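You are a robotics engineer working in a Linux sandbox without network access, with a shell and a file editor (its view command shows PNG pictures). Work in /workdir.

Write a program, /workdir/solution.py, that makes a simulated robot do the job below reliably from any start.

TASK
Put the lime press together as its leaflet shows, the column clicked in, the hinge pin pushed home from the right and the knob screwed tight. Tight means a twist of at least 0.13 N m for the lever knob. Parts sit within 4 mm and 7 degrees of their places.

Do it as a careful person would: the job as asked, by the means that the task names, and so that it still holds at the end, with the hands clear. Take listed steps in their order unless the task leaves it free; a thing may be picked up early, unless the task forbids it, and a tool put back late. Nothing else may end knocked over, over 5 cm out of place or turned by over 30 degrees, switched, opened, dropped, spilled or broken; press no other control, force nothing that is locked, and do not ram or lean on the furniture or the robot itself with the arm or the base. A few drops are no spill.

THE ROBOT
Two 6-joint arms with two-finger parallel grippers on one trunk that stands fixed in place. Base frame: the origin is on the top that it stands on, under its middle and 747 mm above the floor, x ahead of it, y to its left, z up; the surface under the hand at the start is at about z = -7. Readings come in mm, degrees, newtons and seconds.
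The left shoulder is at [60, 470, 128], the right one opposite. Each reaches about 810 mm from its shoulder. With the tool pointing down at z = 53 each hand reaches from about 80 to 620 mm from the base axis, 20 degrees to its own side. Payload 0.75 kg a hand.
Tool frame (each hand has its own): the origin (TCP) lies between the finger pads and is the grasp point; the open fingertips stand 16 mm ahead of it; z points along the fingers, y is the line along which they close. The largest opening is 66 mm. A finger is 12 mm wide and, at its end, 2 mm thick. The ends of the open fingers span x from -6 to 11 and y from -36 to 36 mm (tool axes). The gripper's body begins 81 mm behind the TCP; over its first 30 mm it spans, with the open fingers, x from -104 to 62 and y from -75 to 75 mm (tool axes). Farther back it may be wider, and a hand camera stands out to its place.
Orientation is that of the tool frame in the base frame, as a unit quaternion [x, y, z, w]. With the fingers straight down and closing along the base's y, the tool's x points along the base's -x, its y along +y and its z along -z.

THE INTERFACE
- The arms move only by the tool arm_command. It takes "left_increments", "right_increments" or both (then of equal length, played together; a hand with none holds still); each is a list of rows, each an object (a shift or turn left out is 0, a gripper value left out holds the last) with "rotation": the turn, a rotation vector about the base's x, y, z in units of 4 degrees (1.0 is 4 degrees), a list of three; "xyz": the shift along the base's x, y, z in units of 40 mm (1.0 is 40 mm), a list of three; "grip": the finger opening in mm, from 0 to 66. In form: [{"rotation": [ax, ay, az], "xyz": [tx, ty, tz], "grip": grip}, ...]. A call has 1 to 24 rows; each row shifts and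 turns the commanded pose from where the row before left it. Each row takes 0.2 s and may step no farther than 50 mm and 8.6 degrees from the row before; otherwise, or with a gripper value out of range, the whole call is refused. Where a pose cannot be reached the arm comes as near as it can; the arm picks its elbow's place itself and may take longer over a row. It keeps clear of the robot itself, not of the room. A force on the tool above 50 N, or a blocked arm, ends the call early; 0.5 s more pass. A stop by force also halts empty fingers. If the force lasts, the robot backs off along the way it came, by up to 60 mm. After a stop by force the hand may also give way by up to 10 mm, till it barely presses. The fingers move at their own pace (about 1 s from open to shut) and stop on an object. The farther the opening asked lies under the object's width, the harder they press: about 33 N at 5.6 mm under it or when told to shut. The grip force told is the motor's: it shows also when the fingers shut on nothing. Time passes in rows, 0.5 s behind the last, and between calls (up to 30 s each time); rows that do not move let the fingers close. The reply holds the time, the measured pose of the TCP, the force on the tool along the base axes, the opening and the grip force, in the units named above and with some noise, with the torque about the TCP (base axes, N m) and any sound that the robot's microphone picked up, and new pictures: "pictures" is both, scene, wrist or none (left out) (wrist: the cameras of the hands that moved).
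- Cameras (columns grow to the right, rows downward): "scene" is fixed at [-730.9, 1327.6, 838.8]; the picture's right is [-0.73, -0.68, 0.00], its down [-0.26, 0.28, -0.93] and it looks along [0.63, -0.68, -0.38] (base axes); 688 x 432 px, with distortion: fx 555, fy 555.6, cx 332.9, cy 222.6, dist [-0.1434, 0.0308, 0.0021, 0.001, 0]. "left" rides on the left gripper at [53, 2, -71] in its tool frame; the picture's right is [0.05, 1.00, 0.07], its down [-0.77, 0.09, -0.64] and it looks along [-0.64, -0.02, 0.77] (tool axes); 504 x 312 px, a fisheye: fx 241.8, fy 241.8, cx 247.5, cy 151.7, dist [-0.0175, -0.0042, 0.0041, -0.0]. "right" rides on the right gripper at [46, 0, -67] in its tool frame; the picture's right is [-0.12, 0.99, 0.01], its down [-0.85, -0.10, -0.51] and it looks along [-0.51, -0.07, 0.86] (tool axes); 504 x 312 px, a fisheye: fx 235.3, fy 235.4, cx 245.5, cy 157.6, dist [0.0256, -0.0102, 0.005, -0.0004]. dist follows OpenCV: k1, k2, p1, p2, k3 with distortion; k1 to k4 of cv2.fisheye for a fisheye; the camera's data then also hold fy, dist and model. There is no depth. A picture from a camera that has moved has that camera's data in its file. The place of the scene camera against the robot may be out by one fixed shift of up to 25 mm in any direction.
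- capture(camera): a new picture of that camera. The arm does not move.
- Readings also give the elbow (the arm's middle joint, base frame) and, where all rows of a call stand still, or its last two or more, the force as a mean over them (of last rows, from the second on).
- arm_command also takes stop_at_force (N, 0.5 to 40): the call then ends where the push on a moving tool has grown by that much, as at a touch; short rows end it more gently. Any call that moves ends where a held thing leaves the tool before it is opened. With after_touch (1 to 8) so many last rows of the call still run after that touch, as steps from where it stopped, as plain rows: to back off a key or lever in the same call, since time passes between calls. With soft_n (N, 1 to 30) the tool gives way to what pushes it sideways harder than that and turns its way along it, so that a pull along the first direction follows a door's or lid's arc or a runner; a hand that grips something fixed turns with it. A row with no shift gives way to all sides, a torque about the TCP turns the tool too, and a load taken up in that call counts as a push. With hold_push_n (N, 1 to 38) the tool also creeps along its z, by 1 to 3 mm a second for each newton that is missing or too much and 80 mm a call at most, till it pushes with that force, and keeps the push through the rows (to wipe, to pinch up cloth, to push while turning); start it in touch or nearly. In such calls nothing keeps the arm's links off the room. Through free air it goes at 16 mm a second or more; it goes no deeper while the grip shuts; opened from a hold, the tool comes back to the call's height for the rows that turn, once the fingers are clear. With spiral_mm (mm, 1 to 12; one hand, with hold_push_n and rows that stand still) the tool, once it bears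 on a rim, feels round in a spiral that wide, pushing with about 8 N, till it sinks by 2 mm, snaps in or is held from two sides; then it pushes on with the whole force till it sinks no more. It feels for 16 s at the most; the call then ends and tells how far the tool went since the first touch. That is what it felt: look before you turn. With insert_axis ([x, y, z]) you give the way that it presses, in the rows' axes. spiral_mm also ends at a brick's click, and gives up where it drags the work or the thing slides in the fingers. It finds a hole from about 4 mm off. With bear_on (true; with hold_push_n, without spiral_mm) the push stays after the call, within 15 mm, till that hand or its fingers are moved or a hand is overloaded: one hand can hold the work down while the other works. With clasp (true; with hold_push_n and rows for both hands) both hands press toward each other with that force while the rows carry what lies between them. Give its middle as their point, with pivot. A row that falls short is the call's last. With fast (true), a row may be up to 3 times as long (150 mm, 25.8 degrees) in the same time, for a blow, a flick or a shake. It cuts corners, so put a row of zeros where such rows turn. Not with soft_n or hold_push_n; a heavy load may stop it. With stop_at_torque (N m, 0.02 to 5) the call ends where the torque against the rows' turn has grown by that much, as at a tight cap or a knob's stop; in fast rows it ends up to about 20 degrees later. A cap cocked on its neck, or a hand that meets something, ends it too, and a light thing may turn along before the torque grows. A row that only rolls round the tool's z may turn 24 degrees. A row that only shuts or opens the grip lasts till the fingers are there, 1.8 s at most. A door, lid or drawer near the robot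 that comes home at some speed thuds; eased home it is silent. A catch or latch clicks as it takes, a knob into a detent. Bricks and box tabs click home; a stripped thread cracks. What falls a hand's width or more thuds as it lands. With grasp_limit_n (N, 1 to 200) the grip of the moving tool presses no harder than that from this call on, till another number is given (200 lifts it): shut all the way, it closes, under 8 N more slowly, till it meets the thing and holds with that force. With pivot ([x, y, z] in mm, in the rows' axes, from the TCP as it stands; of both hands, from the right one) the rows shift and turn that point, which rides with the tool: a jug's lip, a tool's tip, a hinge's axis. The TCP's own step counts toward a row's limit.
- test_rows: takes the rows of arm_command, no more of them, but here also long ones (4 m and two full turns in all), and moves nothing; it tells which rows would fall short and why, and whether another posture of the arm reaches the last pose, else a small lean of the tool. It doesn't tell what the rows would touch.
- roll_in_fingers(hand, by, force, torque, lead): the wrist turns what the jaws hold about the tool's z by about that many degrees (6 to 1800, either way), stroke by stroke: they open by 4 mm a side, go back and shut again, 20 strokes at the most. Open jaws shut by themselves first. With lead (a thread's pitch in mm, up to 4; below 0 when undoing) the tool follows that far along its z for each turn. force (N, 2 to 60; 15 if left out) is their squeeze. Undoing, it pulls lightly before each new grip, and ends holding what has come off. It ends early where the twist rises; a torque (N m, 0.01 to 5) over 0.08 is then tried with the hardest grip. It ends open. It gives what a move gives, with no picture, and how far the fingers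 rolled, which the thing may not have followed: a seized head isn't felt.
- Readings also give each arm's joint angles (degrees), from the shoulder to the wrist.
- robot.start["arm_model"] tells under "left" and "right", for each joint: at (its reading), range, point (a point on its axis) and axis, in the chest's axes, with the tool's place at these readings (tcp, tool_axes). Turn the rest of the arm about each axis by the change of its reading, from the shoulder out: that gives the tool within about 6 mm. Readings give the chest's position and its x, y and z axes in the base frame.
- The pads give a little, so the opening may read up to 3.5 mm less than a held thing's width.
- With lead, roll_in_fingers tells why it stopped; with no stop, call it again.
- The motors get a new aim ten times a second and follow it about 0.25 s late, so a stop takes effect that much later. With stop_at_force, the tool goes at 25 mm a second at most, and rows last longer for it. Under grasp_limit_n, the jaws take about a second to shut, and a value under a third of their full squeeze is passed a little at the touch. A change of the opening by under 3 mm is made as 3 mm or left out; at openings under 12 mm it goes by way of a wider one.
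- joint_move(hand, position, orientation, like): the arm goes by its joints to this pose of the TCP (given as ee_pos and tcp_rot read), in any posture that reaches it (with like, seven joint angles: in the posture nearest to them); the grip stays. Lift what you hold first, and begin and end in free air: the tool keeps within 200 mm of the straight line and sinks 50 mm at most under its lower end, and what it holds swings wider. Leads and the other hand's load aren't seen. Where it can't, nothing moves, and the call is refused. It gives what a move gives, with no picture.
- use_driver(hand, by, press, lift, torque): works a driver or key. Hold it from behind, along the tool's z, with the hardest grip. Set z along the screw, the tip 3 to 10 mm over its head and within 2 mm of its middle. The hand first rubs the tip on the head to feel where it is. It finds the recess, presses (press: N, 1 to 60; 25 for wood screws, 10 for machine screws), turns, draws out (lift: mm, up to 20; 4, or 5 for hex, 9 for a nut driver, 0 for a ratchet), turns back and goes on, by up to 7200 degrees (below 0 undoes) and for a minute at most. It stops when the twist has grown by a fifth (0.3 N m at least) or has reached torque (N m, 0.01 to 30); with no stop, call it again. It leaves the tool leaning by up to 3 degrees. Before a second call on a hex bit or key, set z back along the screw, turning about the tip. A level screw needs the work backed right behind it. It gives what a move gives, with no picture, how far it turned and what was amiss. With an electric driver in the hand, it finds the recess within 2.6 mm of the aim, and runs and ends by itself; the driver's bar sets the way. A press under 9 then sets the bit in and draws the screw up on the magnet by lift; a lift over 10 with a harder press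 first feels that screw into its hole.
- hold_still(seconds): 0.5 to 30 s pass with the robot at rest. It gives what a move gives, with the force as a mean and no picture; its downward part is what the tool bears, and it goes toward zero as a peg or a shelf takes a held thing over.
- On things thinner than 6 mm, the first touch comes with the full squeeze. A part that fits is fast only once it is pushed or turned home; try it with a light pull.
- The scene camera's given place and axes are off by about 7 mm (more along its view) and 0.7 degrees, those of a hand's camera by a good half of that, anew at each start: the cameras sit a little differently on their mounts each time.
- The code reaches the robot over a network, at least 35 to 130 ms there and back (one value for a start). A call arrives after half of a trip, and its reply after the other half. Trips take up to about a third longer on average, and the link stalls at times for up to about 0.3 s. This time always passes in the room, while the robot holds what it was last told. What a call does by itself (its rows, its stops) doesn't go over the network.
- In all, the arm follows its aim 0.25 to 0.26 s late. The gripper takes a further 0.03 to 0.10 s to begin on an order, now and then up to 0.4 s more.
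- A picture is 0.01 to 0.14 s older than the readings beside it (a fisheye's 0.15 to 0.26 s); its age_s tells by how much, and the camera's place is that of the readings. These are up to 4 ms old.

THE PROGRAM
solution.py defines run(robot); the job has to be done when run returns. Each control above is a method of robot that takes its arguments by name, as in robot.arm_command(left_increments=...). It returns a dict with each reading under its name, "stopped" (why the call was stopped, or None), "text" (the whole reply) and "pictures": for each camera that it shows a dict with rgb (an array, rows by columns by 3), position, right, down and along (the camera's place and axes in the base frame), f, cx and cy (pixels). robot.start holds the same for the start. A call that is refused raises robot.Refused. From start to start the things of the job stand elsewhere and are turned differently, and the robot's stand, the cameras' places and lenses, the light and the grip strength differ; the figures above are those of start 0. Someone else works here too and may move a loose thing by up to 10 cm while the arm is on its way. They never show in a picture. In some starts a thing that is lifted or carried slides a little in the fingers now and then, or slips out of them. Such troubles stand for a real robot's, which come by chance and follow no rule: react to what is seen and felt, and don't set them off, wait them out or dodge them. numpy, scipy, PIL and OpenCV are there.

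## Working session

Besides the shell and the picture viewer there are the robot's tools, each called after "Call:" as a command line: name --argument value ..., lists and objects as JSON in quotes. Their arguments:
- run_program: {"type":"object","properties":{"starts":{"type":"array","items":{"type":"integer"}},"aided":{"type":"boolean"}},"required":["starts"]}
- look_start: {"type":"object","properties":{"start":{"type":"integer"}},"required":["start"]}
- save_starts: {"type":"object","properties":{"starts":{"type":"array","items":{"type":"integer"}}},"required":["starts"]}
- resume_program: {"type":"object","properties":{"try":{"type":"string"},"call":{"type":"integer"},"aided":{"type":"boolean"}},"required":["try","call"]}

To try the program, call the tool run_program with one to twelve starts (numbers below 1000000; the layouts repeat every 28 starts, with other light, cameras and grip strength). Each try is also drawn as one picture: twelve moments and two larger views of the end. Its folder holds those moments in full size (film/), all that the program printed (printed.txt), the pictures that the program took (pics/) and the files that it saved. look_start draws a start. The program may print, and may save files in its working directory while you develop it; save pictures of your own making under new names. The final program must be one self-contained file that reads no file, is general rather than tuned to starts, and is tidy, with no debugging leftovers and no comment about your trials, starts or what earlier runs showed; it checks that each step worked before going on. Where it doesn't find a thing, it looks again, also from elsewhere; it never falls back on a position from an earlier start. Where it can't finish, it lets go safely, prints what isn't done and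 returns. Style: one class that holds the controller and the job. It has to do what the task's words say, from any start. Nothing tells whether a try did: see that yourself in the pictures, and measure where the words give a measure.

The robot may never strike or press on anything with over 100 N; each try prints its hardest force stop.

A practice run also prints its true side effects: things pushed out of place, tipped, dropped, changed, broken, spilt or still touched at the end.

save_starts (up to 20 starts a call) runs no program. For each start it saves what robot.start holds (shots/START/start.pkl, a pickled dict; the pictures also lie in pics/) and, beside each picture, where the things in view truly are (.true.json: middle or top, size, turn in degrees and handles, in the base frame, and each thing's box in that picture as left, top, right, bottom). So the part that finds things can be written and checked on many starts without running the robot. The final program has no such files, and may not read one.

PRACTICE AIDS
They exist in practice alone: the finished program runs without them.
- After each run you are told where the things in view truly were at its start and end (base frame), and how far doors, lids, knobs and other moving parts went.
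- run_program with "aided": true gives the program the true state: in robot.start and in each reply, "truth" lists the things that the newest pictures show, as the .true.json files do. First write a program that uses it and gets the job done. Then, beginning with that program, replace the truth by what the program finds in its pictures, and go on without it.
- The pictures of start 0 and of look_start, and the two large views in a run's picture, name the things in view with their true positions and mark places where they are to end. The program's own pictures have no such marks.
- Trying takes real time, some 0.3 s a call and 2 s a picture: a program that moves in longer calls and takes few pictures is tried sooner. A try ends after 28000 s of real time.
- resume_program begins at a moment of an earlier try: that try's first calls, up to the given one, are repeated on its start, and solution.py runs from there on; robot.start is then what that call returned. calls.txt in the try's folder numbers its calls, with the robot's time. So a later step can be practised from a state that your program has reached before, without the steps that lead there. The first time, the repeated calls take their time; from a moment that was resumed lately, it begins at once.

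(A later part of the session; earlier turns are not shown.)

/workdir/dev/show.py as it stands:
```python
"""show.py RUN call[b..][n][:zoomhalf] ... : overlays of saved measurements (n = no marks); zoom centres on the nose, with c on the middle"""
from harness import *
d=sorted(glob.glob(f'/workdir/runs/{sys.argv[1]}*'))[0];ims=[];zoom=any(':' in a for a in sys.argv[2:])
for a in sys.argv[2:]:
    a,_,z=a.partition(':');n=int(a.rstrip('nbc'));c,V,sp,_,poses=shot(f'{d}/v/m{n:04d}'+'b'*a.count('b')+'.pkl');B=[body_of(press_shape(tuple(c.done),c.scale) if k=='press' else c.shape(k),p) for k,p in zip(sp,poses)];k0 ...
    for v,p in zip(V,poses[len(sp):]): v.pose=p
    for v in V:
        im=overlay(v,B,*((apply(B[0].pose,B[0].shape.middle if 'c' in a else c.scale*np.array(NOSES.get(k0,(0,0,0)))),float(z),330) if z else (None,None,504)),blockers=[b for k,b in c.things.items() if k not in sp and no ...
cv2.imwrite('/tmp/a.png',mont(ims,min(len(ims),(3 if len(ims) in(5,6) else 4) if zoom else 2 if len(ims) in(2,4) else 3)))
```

Call:
run_program --starts '[108,109,110,111,112,113,114,115,116,117,118,119]' --aided true

```text
start 108: the program ran to its end; ended at 1552 s after 1207 calls; force stops 0; side effects: none; picture: runs/067_start108/film.png
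truly, at the start (base frame, mm): lime press base middle [348.0, -49.0, 42.0], turned 96.0 degrees; steel juice cup middle [271.0, -420.0, 25.0], turned 28.0 degrees; funnel holder middle [161.0, -101.0, 13.0], turned 2.0 degrees; press funnel middle [469.0, 269.0, 19.0], turned -94.0 degrees; strainer cone middle [278.0, -271.0, 17.0], turned 148.0 degrees; return spring middle [327.0, -172.0, 22.0], turned 45.0 degrees; press head middle [468.0, -234.0, 16.0], turned -55.0 degrees; press lever middle [516.0, 130.0, 24.0], turned -96.0 degrees; hinge pin middle [168.0, 258.0, 9.0], turned 55.0 degrees; press column middle [389.0, 193.0, 92.0], turned 93.0 degrees; lever knob middle [152.0, 73.0, 14.0], turned 43.0 degrees; press parts rack middle [322.0, 150.0, 20.0], turned -87.0 degrees; lime press leaflet middle [665.0, -265.0, 143.0], turned -88.0 degrees; green clay cup middle [272.0, 466.0, 25.0], turned -99.0 degrees
truly, at the end (base frame, mm): lime press base middle [195.0, -59.0, 42.0], turned -121.0 degrees; steel juice cup middle [175.0, -45.0, 36.0], turned 70.0 degrees; funnel holder middle [199.0, -61.0, 98.0], turned -121.0 degrees; press funnel middle [173.0, -46.0, 88.0], turned -161.0 degrees; strainer cone middle [172.0, -46.0, 115.0], turned 88.0 degrees; return spring middle [238.0, -85.0, 133.0], turned 32.0 degrees; press head middle [201.0, -63.0, 170.0], turned -121.0 degrees; press lever middle [175.0, -48.0, 210.0], turned -121.0 degrees; hinge pin middle [236.0, -87.0, 211.0], turned -122.0 degrees; press column middle [238.0, -85.0, 138.0], turned 59.0 degrees; lever knob middle [112.0, -10.0, 235.0], turned 116.0 degrees; green clay cup middle [272.0, 466.0, 25.0], turned -99.0 degrees; blue clay cup middle [381.0, 521.0, 25.0],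 turned -60.0 degrees; yellow clay cup middle [269.0, 563.0, 25.0], turned -43.0 degrees; press parts rack middle [322.0, 150.0, 20.0], turned -86.0 degrees

start 109: the program ran to its end; ended at 1449 s after 1093 calls; force stops 0; side effects: none; picture: runs/067_start109/film.png
truly, at the start (base frame, mm): lime press base middle [311.0, -87.0, 43.0], turned -96.0 degrees; steel juice cup middle [491.0, -57.0, 24.0], turned -1.0 degrees; funnel holder middle [381.0, -320.0, 11.0], turned -77.0 degrees; press funnel middle [517.0, 57.0, 18.0], turned 176.0 degrees; strainer cone middle [223.0, -244.0, 16.0], turned -92.0 degrees; return spring middle [282.0, -446.0, 21.0], turned 70.0 degrees; press head middle [192.0, -361.0, 15.0], turned -168.0 degrees; press lever middle [150.0, 104.0, 24.0], turned -168.0 degrees; hinge pin middle [330.0, 76.0, 18.0], turned 126.0 degrees; press column middle [464.0, 137.0, 96.0], turned 88.0 degrees; lever knob middle [147.0, -120.0, 13.0], turned 88.0 degrees; blue clay cup middle [392.0, 446.0, 26.0], turned -134.0 degrees; green clay cup middle [355.0, 370.0, 26.0], turned -94.0 degrees; yellow clay cup middle [262.0, 496.0, 26.0], turned -81.0 degrees; lime press leaflet middle [603.0, -359.0, 135.0], turned -87.0 degrees; tasting carrier leaflet middle [620.0, 682.0, 135.0], turned -90.0 degrees
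truly, at the end (base frame, mm): lime press base middle [311.0, -88.0, 43.0], turned -96.0 degrees; steel juice cup middle [285.0, -84.0, 36.0], turned -54.0 degrees; funnel holder middle [316.0, -88.0, 102.0], turned -96.0 degrees; press funnel middle [285.0, -85.0, 91.0], turned 166.0 degrees; strainer cone middle [284.0, -85.0, 119.0], turned -117.0 degrees; return spring middle [363.0, -94.0, 140.0], turned -153.0 degrees; press head middle [319.0, -88.0, 180.0], turned -96.0 degrees; press lever middle [286.0, -85.0, 222.0], turned -96.0 degrees; hinge pin middle [363.0, -96.0, 223.0], turned -96.0 degrees; press column middle [364.0, -93.0, 145.0], turned 84.0 degrees; lever knob middle [208.0, -77.0, 249.0], turned -93.0 degrees; green clay cup middle [355.0, 370.0, 26.0], turned -94.0 degrees; yellow clay cup middle [262.0, 496.0, 26.0], turned -81.0 degrees; blue clay cup middle [392.0, 446.0, 26.0], turned -134.0 degrees; lime press leaflet middle [603.0, -359.0, 135.0], turned -87.0 degrees

start 110: the program ran to its end; ended at 1875 s after 1524 calls; force stops 0; side effects: none; picture: runs/067_start110/film.png
truly, at the start (base frame, mm): lime press base middle [430.0, -197.0, 36.0], turned -58.0 degrees; steel juice cup middle [263.0, -315.0, 18.0], turned -11.0 degrees; funnel holder middle [626.0, -44.0, 6.0], turned -37.0 degrees; press funnel middle [442.0, 184.0, 12.0], turned -65.0 degrees; strainer cone middle [200.0, -524.0, 11.0], turned 155.0 degrees; return spring middle [276.0, -482.0, 15.0], turned -148.0 degrees; press head middle [453.0, -400.0, 9.0], turned 36.0 degrees; press lever middle [331.0, -45.0, 17.0], turned 111.0 degrees; hinge pin middle [301.0, 111.0, 12.0], turned -90.0 degrees; press column middle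 [333.0, 98.0, 88.0], turned 92.0 degrees; lever knob middle [224.0, -137.0, 7.0], turned -61.0 degrees; blue clay cup middle [337.0, 480.0, 18.0], turned -128.0 degrees; yellow clay cup middle [279.0, 371.0, 18.0], turned -25.0 degrees; green clay cup middle [358.0, 313.0, 18.0], turned -45.0 degrees; tasting carrier leaflet middle [580.0, 668.0, 121.0], turned -84.0 degrees; deck rest middle [334.0, 692.0, -2.0], turned -100.0 degrees
truly, at the end (base frame, mm): lime press base middle [154.0, -136.0, 36.0], turned -117.0 degrees; steel juice cup middle [132.0, -123.0, 29.0], turned 7.0 degrees; funnel holder middle [158.0, -138.0, 93.0], turned -117.0 degrees; press funnel middle [131.0, -123.0, 82.0], turned -106.0 degrees; strainer cone middle [132.0, -123.0, 110.0], turned -174.0 degrees; return spring middle [199.0, -159.0, 130.0], turned 97.0 degrees; press head middle [160.0, -140.0, 168.0], turned -117.0 degrees; press lever middle [131.0, -129.0, 209.0], turned -114.0 degrees; hinge pin middle [198.0, -162.0, 210.0], turned -116.0 degrees; press column middle [199.0, -159.0, 135.0], turned 63.0 degrees; lever knob middle [62.0, -98.0, 235.0], turned 56.0 degrees; yellow clay cup middle [279.0, 371.0, 18.0], turned -25.0 degrees; blue clay cup middle [337.0, 480.0, 18.0], turned -128.0 degrees; green clay cup middle [358.0, 313.0, 18.0], turned -45.0 degrees

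start 111: the program ran to its end; ended at 1783 s after 1343 calls; force stops 0; side effects: none; picture: runs/067_start111/film.png
truly, at the start (base frame, mm): lime press base middle [394.0, 10.0, 44.0], turned -158.0 degrees; steel juice cup middle [103.0, -45.0, 25.0], turned -52.0 degrees; funnel holder middle [436.0, -166.0, 13.0], turned -77.0 degrees; press funnel middle [526.0, 78.0, 19.0], turned -34.0 degrees; strainer cone middle [218.0, -24.0, 17.0], turned 49.0 degrees; return spring middle [533.0, -279.0, 22.0], turned 171.0 degrees; press head middle [280.0, -280.0, 16.0], turned 35.0 degrees; press lever middle [418.0, 220.0, 35.0], turned -104.0 degrees; hinge pin middle [299.0, 329.0, 8.0], turned -100.0 degrees; press column middle [414.0, 262.0, 95.0], turned 87.0 degrees; press parts rack middle [340.0, 225.0, 20.0], turned -93.0 degrees; lime press leaflet middle [669.0, -213.0, 130.0], turned -85.0 degrees; green clay cup middle [293.0, 451.0, 25.0], turned -42.0 degrees
truly, at the end (base frame, mm): lime press base middle [231.0, -18.0, 44.0], turned -3.0 degrees; steel juice cup middle [230.0, -43.0, 36.0], turned -115.0 degrees; funnel holder middle [232.0, -13.0, 101.0], turned -2.0 degrees; press funnel middle [231.0, -44.0, 90.0], turned -4.0 degrees; strainer cone middle [231.0, -44.0, 118.0], turned -42.0 degrees; return spring middle [234.0, 33.0, 138.0], turned -44.0 degrees; press head middle [232.0, -10.0, 176.0], turned -2.0 degrees; press lever middle [229.0, -41.0, 217.0], turned -3.0 degrees; hinge pin middle [237.0, 34.0, 218.0], turned -3.0 degrees; press column middle [234.0, 34.0, 143.0], turned -2.0 degrees; lever knob middle [225.0, -117.0, 243.0], turned 84.0 degrees; green clay cup middle [293.0, 451.0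, 25.0], turned -42.0 degrees; yellow clay cup middle [243.0, 577.0, 25.0], turned -81.0 degrees; press parts rack middle [340.0, 224.0, 20.0], turned -93.0 degrees; blue clay cup middle [338.0, 621.0, 25.0], turned -83.0 degrees

start 112: the program ran to its end; ended at 1329 s after 870 calls; force stops 0; side effects: none; picture: runs/067_start112/film.png
truly, at the start (base frame, mm): lime press base middle [247.0, -92.0, 38.0], turned -75.0 degrees; steel juice cup middle [512.0, -79.0, 19.0], turned 71.0 degrees; funnel holder middle [301.0, -385.0, 6.0], turned -107.0 degrees; press funnel middle [502.0, 65.0, 12.0], turned -128.0 degrees; strainer cone middle [376.0, -2.0, 11.0], turned -55.0 degrees; return spring middle [328.0, -288.0, 16.0], turned 102.0 degrees; press head middle [474.0, -242.0, 9.0], turned -104.0 degrees; press lever middle [638.0, 181.0, 18.0], turned 17.0 degrees; hinge pin middle [355.0, 202.0, 12.0], turned 65.0 degrees; press column middle [451.0, 203.0, 90.0], turned 75.0 degrees; lever knob middle [209.0, 163.0, 8.0], turned -103.0 degrees; press parts rack middle [369.0, 181.0, 13.0], turned -105.0 degrees; lime press leaflet middle [664.0, -246.0, 131.0], turned -89.0 degrees; green clay cup middle [352.0, 447.0, 18.0], turned -132.0 degrees
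truly, at the end (base frame, mm): lime press base middle [164.0, -4.0, 38.0], turned -48.0 degrees; steel juice cup middle [144.0, -21.0, 30.0], turned 110.0 degrees; funnel holder middle [168.0, -1.0, 96.0], turned -48.0 degrees; press funnel middle [144.0, -21.0, 85.0], turned -137.0 degrees; strainer cone middle [143.0, -21.0, 113.0], turned -12.0 degrees; return spring middle [204.0, 31.0, 133.0], turned 21.0 degrees; press head middle [170.0, 1.0, 172.0], turned -48.0 degrees; press lever middle [535.0, 107.0, 3.0], turned -66.0 degrees; hinge pin middle [353.0, 203.0, 12.0], turned 65.0 degrees; press column middle [203.0, 31.0, 138.0], turned -48.0 degrees; lever knob middle [209.0, 163.0, 8.0], turned -103.0 degrees; green clay cup middle [352.0, 447.0, 18.0], turned -132.0 degrees; yellow clay cup middle [306.0, 555.0, 18.0], turned -98.0 degrees; blue clay cup middle [386.0, 574.0, 18.0], turned -68.0 degrees; press parts rack middle [369.0, 182.0, 13.0], turned -105.0 degrees

start 113: the program ran to its end; ended at 1413 s after 1116 calls; force stops 0; side effects: none; picture: runs/067_start113/film.png
truly, at the start (base frame, mm): lime press base middle [315.0, -7.0, 41.0], turned 84.0 degrees; steel juice cup middle [240.0, -180.0, 23.0], turned -42.0 degrees; funnel holder middle [376.0, -202.0, 12.0], turned -80.0 degrees; press funnel middle [477.0, 255.0, 18.0], turned 100.0 degrees; strainer cone middle [376.0, -429.0, 16.0], turned 165.0 degrees; return spring middle [155.0, -245.0, 21.0], turned 46.0 degrees; press head middle [161.0, -46.0, 15.0], turned -25.0 degrees; press lever middle [187.0, 170.0, 23.0], turned -127.0 degrees; hinge pin middle [327.0, 291.0, 8.0], turned -2.0 degrees; press column middle [499.0, 172.0,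 89.0], turned 84.0 degrees; lever knob middle [95.0, 77.0, 14.0], turned 129.0 degrees; press parts rack middle [427.0, 141.0, 19.0], turned -96.0 degrees; lime press leaflet middle [563.0, -352.0, 130.0], turned -98.0 degrees; green clay cup middle [333.0, 395.0, 27.0], turned -129.0 degrees
truly, at the end (base frame, mm): lime press base middle [275.0, 0.0, 41.0], turned 16.0 degrees; steel juice cup middle [281.0, -22.0, 34.0], turned -83.0 degrees; funnel holder middle [273.0, 5.0, 95.0], turned 16.0 degrees; press funnel middle [281.0, -23.0, 85.0], turned 75.0 degrees; strainer cone middle [281.0, -23.0, 111.0], turned 175.0 degrees; return spring middle [261.0, 47.0, 129.0], turned 29.0 degrees; press head middle [273.0, 7.0, 164.0], turned 16.0 degrees; press lever middle [281.0, -20.0, 203.0], turned 17.0 degrees; hinge pin middle [264.0, 48.0, 204.0], turned 16.0 degrees; press column middle [261.0, 46.0, 133.0], turned 16.0 degrees; lever knob middle [302.0, -88.0, 227.0], turned -80.0 degrees; green clay cup middle [333.0, 395.0, 27.0], turned -129.0 degrees; yellow clay cup middle [332.0, 499.0, 27.0], turned -133.0 degrees; blue clay cup middle [436.0, 483.0, 27.0], turned -43.0 degrees; lime press leaflet middle [563.0, -352.0, 130.0], turned -98.0 degrees; press parts rack middle [428.0, 142.0, 19.0], turned -95.0 degrees

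start 114: the program ran to its end; ended at 1412 s after 1091 calls; force stops 2, the hardest at 60 N; side effects: press lever is still touched; press knob is still touched; press lever does not stay where it was left; press column does not stay where it was left; press pin does not stay where it was left; picture: runs/067_start114/film.png
truly, at the start (base frame, mm): lime press base middle [458.0, -62.0, 36.0], turned -171.0 degrees; steel juice cup middle [477.0, -298.0, 17.0], turned 171.0 degrees; funnel holder middle [314.0, -238.0, 5.0], turned 133.0 degrees; press funnel middle [212.0, -43.0, 11.0], turned -8.0 degrees; strainer cone middle [318.0, -71.0, 10.0], turned -80.0 degrees; return spring middle [128.0, -104.0, 14.0], turned -162.0 degrees; press head middle [357.0, -426.0, 8.0], turned 175.0 degrees; press lever middle [533.0, 118.0, 17.0], turned 81.0 degrees; hinge pin middle [228.0, 41.0, 11.0], turned -22.0 degrees; press column middle [384.0, 158.0, 87.0], turned 98.0 degrees; lever knob middle [154.0, 71.0, 7.0], turned 145.0 degrees; press parts rack middle [319.0, 107.0, 12.0], turned -82.0 degrees; green clay cup middle [304.0, 358.0, 19.0], turned -85.0 degrees
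truly, at the end (base frame, mm): lime press base middle [396.0, -260.0, 36.0], turned 32.0 degrees; steel juice cup middle [409.0, -282.0, 29.0], turned -124.0 degrees; funnel holder middle [480.0, -250.0, 5.0], turned 175.0 degrees; press funnel middle [555.0, -182.0, 9.0], turned 139.0 degrees; strainer cone middle [528.0, -332.0, 10.0], turned 163.0 degrees; return spring middle [489.0, -26.0, 8.0], turned -63.0 degrees; press head middle [337.0, -371.0, 8.0], turned -120.0 degrees; press lever middle [252.0, -341.0, 357.0], turned 28.0 degrees; hinge pin middle [211.0, -285.0, 383.0], turned 27.0 degrees; press column middle [241.0, -277.0, 315.0], turned 27.0 degrees; lever knob middle [289.0, -415.0, 359.0], turned -130.0 degrees; green clay cup middle [304.0, 358.0, 19.0], turned -85.0 degrees; yellow clay cup middle [220.0, 469.0, 19.0], turned -53.0 degrees; blue clay cup middle [391.0, 480.0, 19.0], turned -42.0 degrees

start 115: the program ran to its end; ended at 1739 s after 1344 calls; force stops 0; side effects: none; picture: runs/067_start115/film.png
truly, at the start (base frame, mm): lime press base middle [255.0, -73.0, 37.0], turned -92.0 degrees; steel juice cup middle [82.0, -281.0, 19.0], turned 86.0 degrees; funnel holder middle [346.0, -231.0, 7.0], turned -72.0 degrees; press funnel middle [135.0, 213.0, 11.0], turned -65.0 degrees; strainer cone middle [196.0, -366.0, 12.0], turned 127.0 degrees; return spring middle [190.0, -211.0, 16.0], turned -123.0 degrees; press head middle [332.0, -409.0, 10.0], turned -73.0 degrees; press lever middle [499.0, -26.0, 18.0], turned -127.0 degrees; hinge pin middle [379.0, 159.0, 3.0], turned 124.0 degrees; press column middle [304.0, 162.0, 87.0], turned 89.0 degrees; lever knob middle [124.0,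 -67.0, 9.0], turned 91.0 degrees; press parts rack middle [233.0, 122.0, 14.0], turned -91.0 degrees; lime press leaflet middle [533.0, -368.0, 135.0], turned -95.0 degrees; green clay cup middle [293.0, 368.0, 21.0], turned -56.0 degrees
truly, at the end (base frame, mm): lime press base middle [209.0, -52.0, 37.0], turned -104.0 degrees; steel juice cup middle [185.0, -46.0, 30.0], turned -29.0 degrees; funnel holder middle [214.0, -53.0, 93.0], turned -104.0 degrees; press funnel middle [185.0, -46.0, 83.0], turned 176.0 degrees; strainer cone middle [184.0, -45.0, 110.0], turned 104.0 degrees; return spring middle [257.0, -64.0, 129.0], turned 72.0 degrees; press head middle [216.0, -54.0, 166.0], turned -104.0 degrees; press lever middle [188.0, -42.0, 206.0], turned -107.0 degrees; hinge pin middle [257.0, -67.0, 207.0], turned -105.0 degrees; press column middle [258.0, -64.0, 134.0], turned 76.0 degrees; lever knob middle [116.0, -20.0, 232.0], turned 76.0 degrees; green clay cup middle [293.0, 368.0, 21.0], turned -56.0 degrees; blue clay cup middle [372.0, 481.0, 21.0], turned -127.0 degrees; lime press leaflet middle [533.0, -368.0, 135.0], turned -95.0 degrees; press parts rack middle [233.0, 123.0, 14.0], turned -90.0 degrees

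start 116: the program ran to its end; ended at 1613 s after 1254 calls; force stops 0; side effects: none; picture: runs/067_start116/film.png
truly, at the start (base frame, mm): lime press base middle [350.0, -57.0, 36.0], turned -102.0 degrees; steel juice cup middle [107.0, -114.0, 17.0], turned 133.0 degrees; funnel holder middle [354.0, -247.0, 5.0], turned -134.0 degrees; press funnel middle [195.0, 188.0, 11.0], turned -73.0 degrees; strainer cone middle [152.0, -301.0, 10.0], turned -80.0 degrees; return spring middle [177.0, -216.0, 14.0], turned 150.0 degrees; press head middle [373.0, -368.0, 8.0], turned 107.0 degrees; press lever middle [533.0, 129.0, 17.0], turned -50.0 degrees; hinge pin middle [368.0, 125.0, 11.0], turned 130.0 degrees; press column middle [418.0, 148.0, 88.0], turned 68.0 degrees; lever knob middle [147.0, 2.0, 7.0], turned -104.0 degrees; lime press leaflet middle [561.0, -386.0, 127.0], turned -97.0 degrees; press parts rack middle [335.0, 137.0, 12.0], turned -112.0 degrees; green clay cup middle [352.0, 381.0, 16.0], turned -113.0 degrees
truly, at the end (base frame, mm): lime press base middle [264.0, -68.0, 36.0], turned 36.0 degrees; steel juice cup middle [280.0, -88.0, 29.0], turned 157.0 degrees; funnel holder middle [262.0, -64.0, 94.0], turned 36.0 degrees; press funnel middle [280.0, -89.0, 83.0], turned -75.0 degrees; strainer cone middle [280.0, -89.0, 111.0], turned 31.0 degrees; return spring middle [235.0, -26.0, 130.0], turned 168.0 degrees; press head middle [260.0, -62.0, 169.0], turned 36.0 degrees; press lever middle [278.0, -86.0, 210.0], turned 37.0 degrees; hinge pin middle [236.0, -24.0, 211.0], turned 36.0 degrees; press column middle [234.0, -26.0, 135.0], turned 36.0 degrees; lever knob middle [324.0, -148.0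, 237.0], turned -55.0 degrees; green clay cup middle [352.0, 381.0, 16.0], turned -113.0 degrees; yellow clay cup middle [339.0, 542.0, 16.0], turned -37.0 degrees; blue clay cup middle [431.0, 477.0, 16.0], turned -62.0 degrees; lime press leaflet middle [561.0, -386.0, 127.0], turned -97.0 degrees; press parts rack middle [334.0, 138.0, 12.0], turned -112.0 degrees

start 117: the program ran to its end; ended at 1739 s after 1292 calls; force stops 0; side effects: none; picture: runs/067_start117/film.png
truly, at the start (base frame, mm): lime press base middle [400.0, -262.0, 36.0], turned 176.0 degrees; steel juice cup middle [119.0, -194.0, 19.0], turned 87.0 degrees; funnel holder middle [503.0, -73.0, 7.0], turned -27.0 degrees; press funnel middle [180.0, 32.0, 13.0], turned -166.0 degrees; strainer cone middle [149.0, -342.0, 12.0], turned 21.0 degrees; return spring middle [332.0, -425.0, 16.0], turned 101.0 degrees; press head middle [430.0, -470.0, 10.0], turned 25.0 degrees; press lever middle [326.0, -43.0, 18.0], turned 100.0 degrees; hinge pin middle [259.0, 136.0, 4.0], turned -9.0 degrees; press column middle [476.0, 135.0, 83.0], turned 98.0 degrees; lever knob middle [204.0, -45.0, 9.0], turned -150.0 degrees; blue clay cup middle [335.0, 459.0, 20.0], turned -139.0 degrees; green clay cup middle [342.0, 311.0, 20.0], turned -78.0 degrees; deck rest middle [380.0, 633.0, 1.0], turned -95.0 degrees; yellow clay cup middle [182.0, 387.0, 20.0], turned -137.0 degrees; tasting carrier leaflet middle [593.0, 675.0, 126.0], turned -90.0 degrees
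truly, at the end (base frame, mm): lime press base middle [291.0, -146.0, 36.0], turned 90.0 degrees; steel juice cup middle [314.0, -146.0, 29.0], turned 166.0 degrees; funnel holder middle [287.0, -146.0, 88.0], turned 90.0 degrees; press funnel middle [315.0, -146.0, 78.0], turned -152.0 degrees; strainer cone middle [316.0, -146.0, 104.0], turned -55.0 degrees; return spring middle [244.0, -146.0, 121.0], turned -6.0 degrees; press head middle [284.0, -147.0, 156.0], turned 89.0 degrees; press lever middle [313.0, -145.0, 194.0], turned 91.0 degrees; hinge pin middle [245.0, -143.0, 195.0], turned 89.0 degrees; press column middle [244.0, -146.0, 126.0], turned 89.0 degrees; lever knob middle [383.0, -144.0, 217.0], turned -109.0 degrees; blue clay cup middle [335.0, 459.0, 20.0], turned -139.0 degrees; green clay cup middle [342.0, 311.0, 20.0], turned -78.0 degrees; deck rest middle [380.0, 633.0, 1.0], turned -95.0 degrees

start 118: the program ran to its end; ended at 1336 s after 1072 calls; force stops 0; side effects: none; picture: runs/067_start118/film.png
truly, at the start (base frame, mm): lime press base middle [344.0, -84.0, 35.0], turned -85.0 degrees; steel juice cup middle [193.0, -67.0, 17.0], turned 150.0 degrees; funnel holder middle [272.0, -248.0, 5.0], turned -93.0 degrees; press funnel middle [548.0, 165.0, 11.0], turned 99.0 degrees; strainer cone middle [10.0, -181.0, 10.0], turned -119.0 degrees; return spring middle [195.0, -443.0, 14.0], turned 80.0 degrees; press head middle [335.0, -363.0, 8.0], turned -87.0 degrees; press lever middle [393.0, 145.0, 26.0], turned 68.0 degrees; hinge pin middle [458.0, 216.0, 4.0], turned 87.0 degrees; press column middle [489.0, 165.0, 85.0], turned 70.0 degrees; lever knob middle [239.0, 48.0, 7.0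], turned -89.0 degrees; press parts rack middle [409.0, 151.0, 12.0], turned -110.0 degrees; lime press leaflet middle [561.0, -326.0, 125.0], turned -91.0 degrees; green clay cup middle [341.0, 409.0, 19.0], turned -128.0 degrees
truly, at the end (base frame, mm): lime press base middle [348.0, -24.0, 35.0], turned 5.0 degrees; steel juice cup middle [350.0, -48.0, 28.0], turned 112.0 degrees; funnel holder middle [347.0, -19.0, 91.0], turned 5.0 degrees; press funnel middle [350.0, -47.0, 81.0], turned 151.0 degrees; strainer cone middle [350.0, -48.0, 107.0], turned -144.0 degrees; return spring middle [344.0, 26.0, 126.0], turned 20.0 degrees; press head middle [347.0, -16.0, 163.0], turned 5.0 degrees; press lever middle [349.0, -46.0, 203.0], turned 4.0 degrees; hinge pin middle [347.0, 26.0, 204.0], turned 4.0 degrees; press column middle [343.0, 26.0, 131.0], turned 5.0 degrees; lever knob middle [355.0, -120.0, 227.0], turned 29.0 degrees; green clay cup middle [341.0, 409.0, 19.0], turned -128.0 degrees; yellow clay cup middle [287.0, 520.0, 19.0], turned -100.0 degrees; blue clay cup middle [366.0, 493.0, 19.0], turned -119.0 degrees; lime press leaflet middle [561.0, -326.0, 125.0], turned -91.0 degrees; press parts rack middle [409.0, 152.0, 12.0], turned -110.0 degrees

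start 119: the program ran to its end; ended at 1430 s after 1135 calls; force stops 0; side effects: none; picture: runs/067_start119/film.png
truly, at the start (base frame, mm): lime press base middle [349.0, -47.0, 39.0], turned -98.0 degrees; steel juice cup middle [201.0, -142.0, 20.0], turned 109.0 degrees; funnel holder middle [420.0, -200.0, 8.0], turned -83.0 degrees; press funnel middle [467.0, 222.0, 14.0], turned 89.0 degrees; strainer cone middle [71.0, -87.0, 13.0], turned 50.0 degrees; return spring middle [327.0, -360.0, 17.0], turned 38.0 degrees; press head middle [439.0, -303.0, 11.0], turned -93.0 degrees; press lever middle [510.0, 28.0, 20.0], turned -20.0 degrees; hinge pin middle [278.0, 271.0, 4.0], turned -10.0 degrees; press column middle [392.0, 196.0, 89.0], turned 99.0 degrees; lever knob middle [165.0, -12.0, 10.0], turned -137.0 degrees; press parts rack middle [323.0, 151.0, 15.0], turned -87.0 degrees; green clay cup middle [318.0, 409.0, 20.0], turned -80.0 degrees; lime press leaflet middle [607.0, -357.0, 118.0], turned -89.0 degrees
truly, at the end (base frame, mm): lime press base middle [312.0, -44.0, 39.0], turned 0.0 degrees; steel juice cup middle [312.0, -70.0, 31.0], turned 61.0 degrees; funnel holder middle [312.0, -39.0, 95.0], turned 0.0 degrees; press funnel middle [312.0, -70.0, 85.0], turned 150.0 degrees; strainer cone middle [311.0, -71.0, 112.0], turned 3.0 degrees; return spring middle [312.0, 7.0, 131.0], turned -9.0 degrees; press head middle [312.0, -37.0, 169.0], turned 0.0 degrees; press lever middle [312.0, -66.0, 209.0], turned -1.0 degrees; hinge pin middle [316.0, 7.0, 211.0], turned -1.0 degrees; press column middle [312.0, 7.0, 136.0], turned 0.0 degrees; lever knob middle [310.0, -142.0, 235.0], turned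 -13.0 degrees; green clay cup middle [318.0, 409.0, 20.0], turned -80.0 degrees; blue clay cup middle [410.0, 505.0, 20.0], turned -111.0 degrees; press parts rack middle [323.0, 152.0, 15.0], turned -86.0 degrees; lime press leaflet middle [607.0, -357.0, 118.0], turned -89.0 degrees
```

```bash
cd /workdir/dev && for d in ../runs/067_*; do echo -n "${d: -3}: "; grep '!!' $d/log.txt | sed 's/!! Trying again, as//' | cut -c1-110 | tr '\n' ';'; echo; done; ./lg 067_start114 1000 1100 | cut -c1-200 | tail -32
```

```text
108: 1205 !! The lime press is put together.;
109: 190  the holder has slipped out of the fingers.;737  the pin hasn't stayed where it was put.;1091 !! The lime press is put together.;
110: 694  the cone doesn't show in the fingers.;721  the cone hasn't stayed where it was put.;1522 !! The lime press is put together.;
111: 235  the base isn't where it was.;1341 !! The lime press is put together.;
112: 174  the cup isn't where it was.;694  the lever has slipped out of the fingers.;732  no hand can turn the lever over.;766  no hand can turn the lever over.;800  no hand can turn the lever over.;834  no hand can turn the lever over.;868 !! Giving up, as no hand can turn the lever over.  Not fitted: lever, pin, knob;
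113: 1114 !! The lime press is put together.;
114: 87  the base isn't where it was.;1026  the knob has slipped out of the fingers.;1069  the lever isn't where it was.;1077  the right arm was stopped: stopped in row 13 (right hand): the force on the tool passed its limit at 60 ;1078  the right arm was stopped: stopped in row 7 (right hand): the force on the tool passed its limit at 56 N;1079  the right arm was stopped: stopped in row 7 (right hand): the arm was blocked (hand on something outside;1090 !! Giving up, as the knob hasn't stayed where it was put.  Not fitted: knob;
115: 489  the cone is off its seat.;863  the pin hasn't stayed where it was put.;1342 !! The lime press is put together.;
116: 1252 !! The lime press is put together.;
117: 383  the funnel has slipped out of the fingers.;1290 !! The lime press is put together.;
118: 1070 !! The lime press is put together.;
119: 1133 !! The lime press is put together.;
1018 m knob s0.19/69 [1 -1 1.9 0 0 0]
1021 m knob s0.22/68 [1.8 2.1 2.3 0 0 0]
1023 grip 23.1 8.7
1026 STOPPED stopped in row 4 (right hand): the held thing left the tool; the commanded pose is now the measured one
1026 !! Trying again, as the knob has slipped out of the fingers.
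1036 m2 press s0.58/921 [.2 .7 0 .1 0 -1]
1043 m5 lever s0.53/155 [-6.6 .6 0 -.3 .7 -2.9]
1043 m2 knob s0.76/76 [-15.7 9.7 -3.4 -.6 2.5 0]
1043 # grasp knob right c0.0 [0 0 27 0 180 0]
1046 m1 knob s0.80/47 [.2 .3 .3 0 -.2 -.2]
1051 adv -1.0 n4 [0 .2 1] r0.2 F [1 2 3]
1052 grip 31.8 33.1
1059 adv -.8 n6 [.2 -1.5 -.9] r0.4 F [0 2 -13]
1061 m1 knob s0.79/46 [.9 .1 -.4 0 3.9 .1]
1064 m1 knob s0.79/46 [-.1 0 0 0 3.5 0]
1069 m5NO lever s0.32/163 [7.3 5.8 5.8 -1.6 1.9 -.1]
1069 !! Trying again, as the lever isn't where it was.
1075 adv .9 n5 [.5 -.1 .9] r0.3 F [0 0 -6]
1077 STOPPED stopped in row 13 (right hand): the force on the tool passed its limit at 60 N (the readings are from after the stop); the commanded pose is now the measured one
1077 !! Trying again, as the right arm was stopped: stopped in row 13 (right hand): the force on the tool passed its limit at 60 N (the readings are from after the stop); the commanded pose is now the
1078 STOPPED stopped in row 7 (right hand): the force on the tool passed its limit at 56 N (the readings are from after the stop); the commanded pose is now the measured one
1078 !! Trying again, as the right arm was stopped: stopped in row 7 (right hand): the force on the tool passed its limit at 56 N (the readings are from after the stop); the commanded pose is now the 
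1079 STOPPED stopped in row 7 (right hand): the arm was blocked (hand on something outside); the commanded pose is now the measured one
1079 !! Trying again, as the right arm was stopped: stopped in row 7 (right hand): the arm was blocked (hand on something outside); the commanded pose is now the measured one.
1082 m9 knob s0.60/51 [-2.6 .3 -1.9 0 .6 0]
1083 adv 47.7 n1 [-10.6 21 -47.5] r9.3 F [17 -12 15]
1084 STOPPED stopped in row 3 (right hand): the arm was blocked (hand on something outside); the commanded pose is now the measured one
1084 adv 58.7 n1 [-4.6 19 -55.3] r8.2 F [-3 0 -4]
1090 m3NO knob s0.23/34 [-8.8 15.4 -49.2 -1.1 .9 8.1]
1090 !! Giving up, as the knob hasn't stayed where it was put. Not fitted: knob
1091 HEARD pop, thud
== end call 1091 t 1412.0 cpu 117
```

```bash
cd /workdir/dev && ./lg 067_start112 640 900 | cut -c1-170 | tail -42
```

```text
650 adv -2.9 n22 [-.3 -.3 2.6] r0.4 F [2 10 -1]
652 m1 head s0.67/166 [0 0 -.1 0 .2 .1]
659 adv .3 n7 [.1 0 -.3] r0.1 F [0 4 0]
669 adv 4.7 n10 [0 -.3 -4.4] r0.5 F [0 3 10]
678 m2 press s0.60/394 [-1.8 -2.1 -1.9 0 .1 1]
678 m1 head s0.64/276 [1.8 1.9 2.6 -.2 -.1 -.7]
678 ## fitted head 678
679 # grasp lever left c0.6 [55 0 42 0 150 0]
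683 m1 lever s0.69/192 [1 -.1 1.8 .3 -.5 .1]
689 adv -.2 n5 [.3 -.1 .3] r0.1 F [-9 4 1]
690 grip 15.5 33.3
693 m1 lever s0.69/185 [-.5 -.5 -1.8 0 -.3 .5]
694 STOPPED stopped in row 7 (left hand): the held thing left the tool; the commanded pose is now the measured one
694 !! Trying again, as the lever has slipped out of the fingers.
704 m1 press s0.61/989 [.8 .9 .9 0 -.1 -.6]
732 m1 lever s0.61/531 [-.4 -.1 1.1 -.5 .7 -.1]
732 !! Trying again, as no hand can turn the lever over.
742 m1 press s0.61/993 [.1 .4 -.1 0 0 0]
766 m1 lever s0.61/529 [-.4 -.3 1.2 -.3 .6 0]
766 !! Trying again, as no hand can turn the lever over.
776 m1 press s0.61/1000 [-.2 -.4 0 0 0 0]
800 m1 lever s0.60/538 [-.3 -.2 1.3 -.3 .6 0]
800 !! Trying again, as no hand can turn the lever over.
810 m1 press s0.61/995 [.1 .1 .1 0 0 0]
834 m1 lever s0.61/527 [-.3 -.4 .9 -.3 .6 0]
834 !! Trying again, as no hand can turn the lever over.
844 m1 press s0.61/987 [-.1 0 0 0 0 .2]
868 m1 lever s0.60/529 [-.2 -.3 1.2 -.3 .8 .1]
868 !! Giving up, as no hand can turn the lever over. Not fitted: lever, pin, knob
== end call 870 t 1328.7 cpu 124
```

```bash
cd /workdir/dev && H=70 ./lg 067_start114 880 1020 | cut -c1-170 | tail -42; python show.py 067_start114 1018 1043 1061
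```

```text
880 m1 pin s0.72/105 [0 0 -.1 0 .1 0]
880 m pin s0.72/105 [.1 0 -.1 0 .4 0] lever s0.61/499 [-1.1 -.2 .2 -.1 0 -.1]
880 m pin s0.72/105 [0 0 -.2 0 0 0] lever s0.62/497 [.1 -.2 .2 -.2 -.1 .1]
884 adv -.0 n4 [0 .5 .4] r0.2 F [7 -7 2]
889 m press s0.55/484 [-.5 .1 .1 -.1 0 .8] lever s0.60/279 [-.1 -.1 -.1 .1 1.2 .1] pin s0.73/89 [-.2 .1 .5 0 .2 0]
894 adv .9 n5 [-.9 -1.4 -.5] r0.5 F [11 -10 1]
898 m press s0.55/507 [-.1 .2 .2 -.1 0 .1] lever s0.58/264 [.4 2.1 .3 .2 -.1 .7] pin s0.73/84 [-.1 0 .1 0 .2 0]
899 grip .0 23.6
906 adv .9 n5 [.8 -.5 -.2] r0.2 F [-2 -6 1]
906 drive [29.92 .32 .32] lever [-2.3 -1 1]
941 drove 0/-4,0 0/8,3 2/9,3 1/-1,4 1/0,5 4/1,6 8/1,8 12/11,9 14/8,11 b-1
951 m lever s0.61/142 [-1.8 1 -2.8 -.1 0 -1]
951 m1 pin s0.74/45 [.7 1.9 -2.6 .2 -3.5 -2.6]
957 adv .7 n6 [.6 .1 -.8] r0.1 F [-1 0 1]
958 grip 37.2 33.1
963 ## fitted pin 963
963 # grasp knob right c0.1 [0 0 27 0 180 0]
966 m1 knob s0.80/44 [-.4 1.1 .2 .1 0 -.1]
973 adv -2.6 n6 [.4 1.5 2.6] r0.9 F [-2 -10 0]
974 grip 31.2 33.4
977 m1 knob s0.81/46 [1.5 .2 -1.4 .1 .6 0]
980 m1 knob s0.78/47 [-.4 -.2 .1 0 1.7 0]
985 m1 lever s0.61/163 [4.1 -1.2 -1.4 -.3 -2.9 .1]
988 adv -.3 n2 [.5 .4 .3] r0.2 F [0 1 2]
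996 m1 knob s0.78/87 [-.2 .1 .2 0 0 0]
996 m knob s0.72/89 [-1.4 -.1 1.2 0 1.5 0] lever s0.61/403 [-.6 -1.2 2.9 0 0 .6]
996 m knob s0.72/89 [-.5 0 .2 0 2 0] lever s0.62/405 [.3 .1 -.1 .4 0 .2]
1004 adv .9 n8 [-.2 .3 -.8] r0.5 F [3 1 11]
1006 m1 knob s0.76/46 [2.2 0 -1.8 0 -1 0]
1009 adv 8.2 n3 [.9 .3 -8.2] r0.3 F [0 0 10]
1011 grip 31.5 11.5
1018 m knob s0.19/69 [1 -1 1.9 0 0 0]
```

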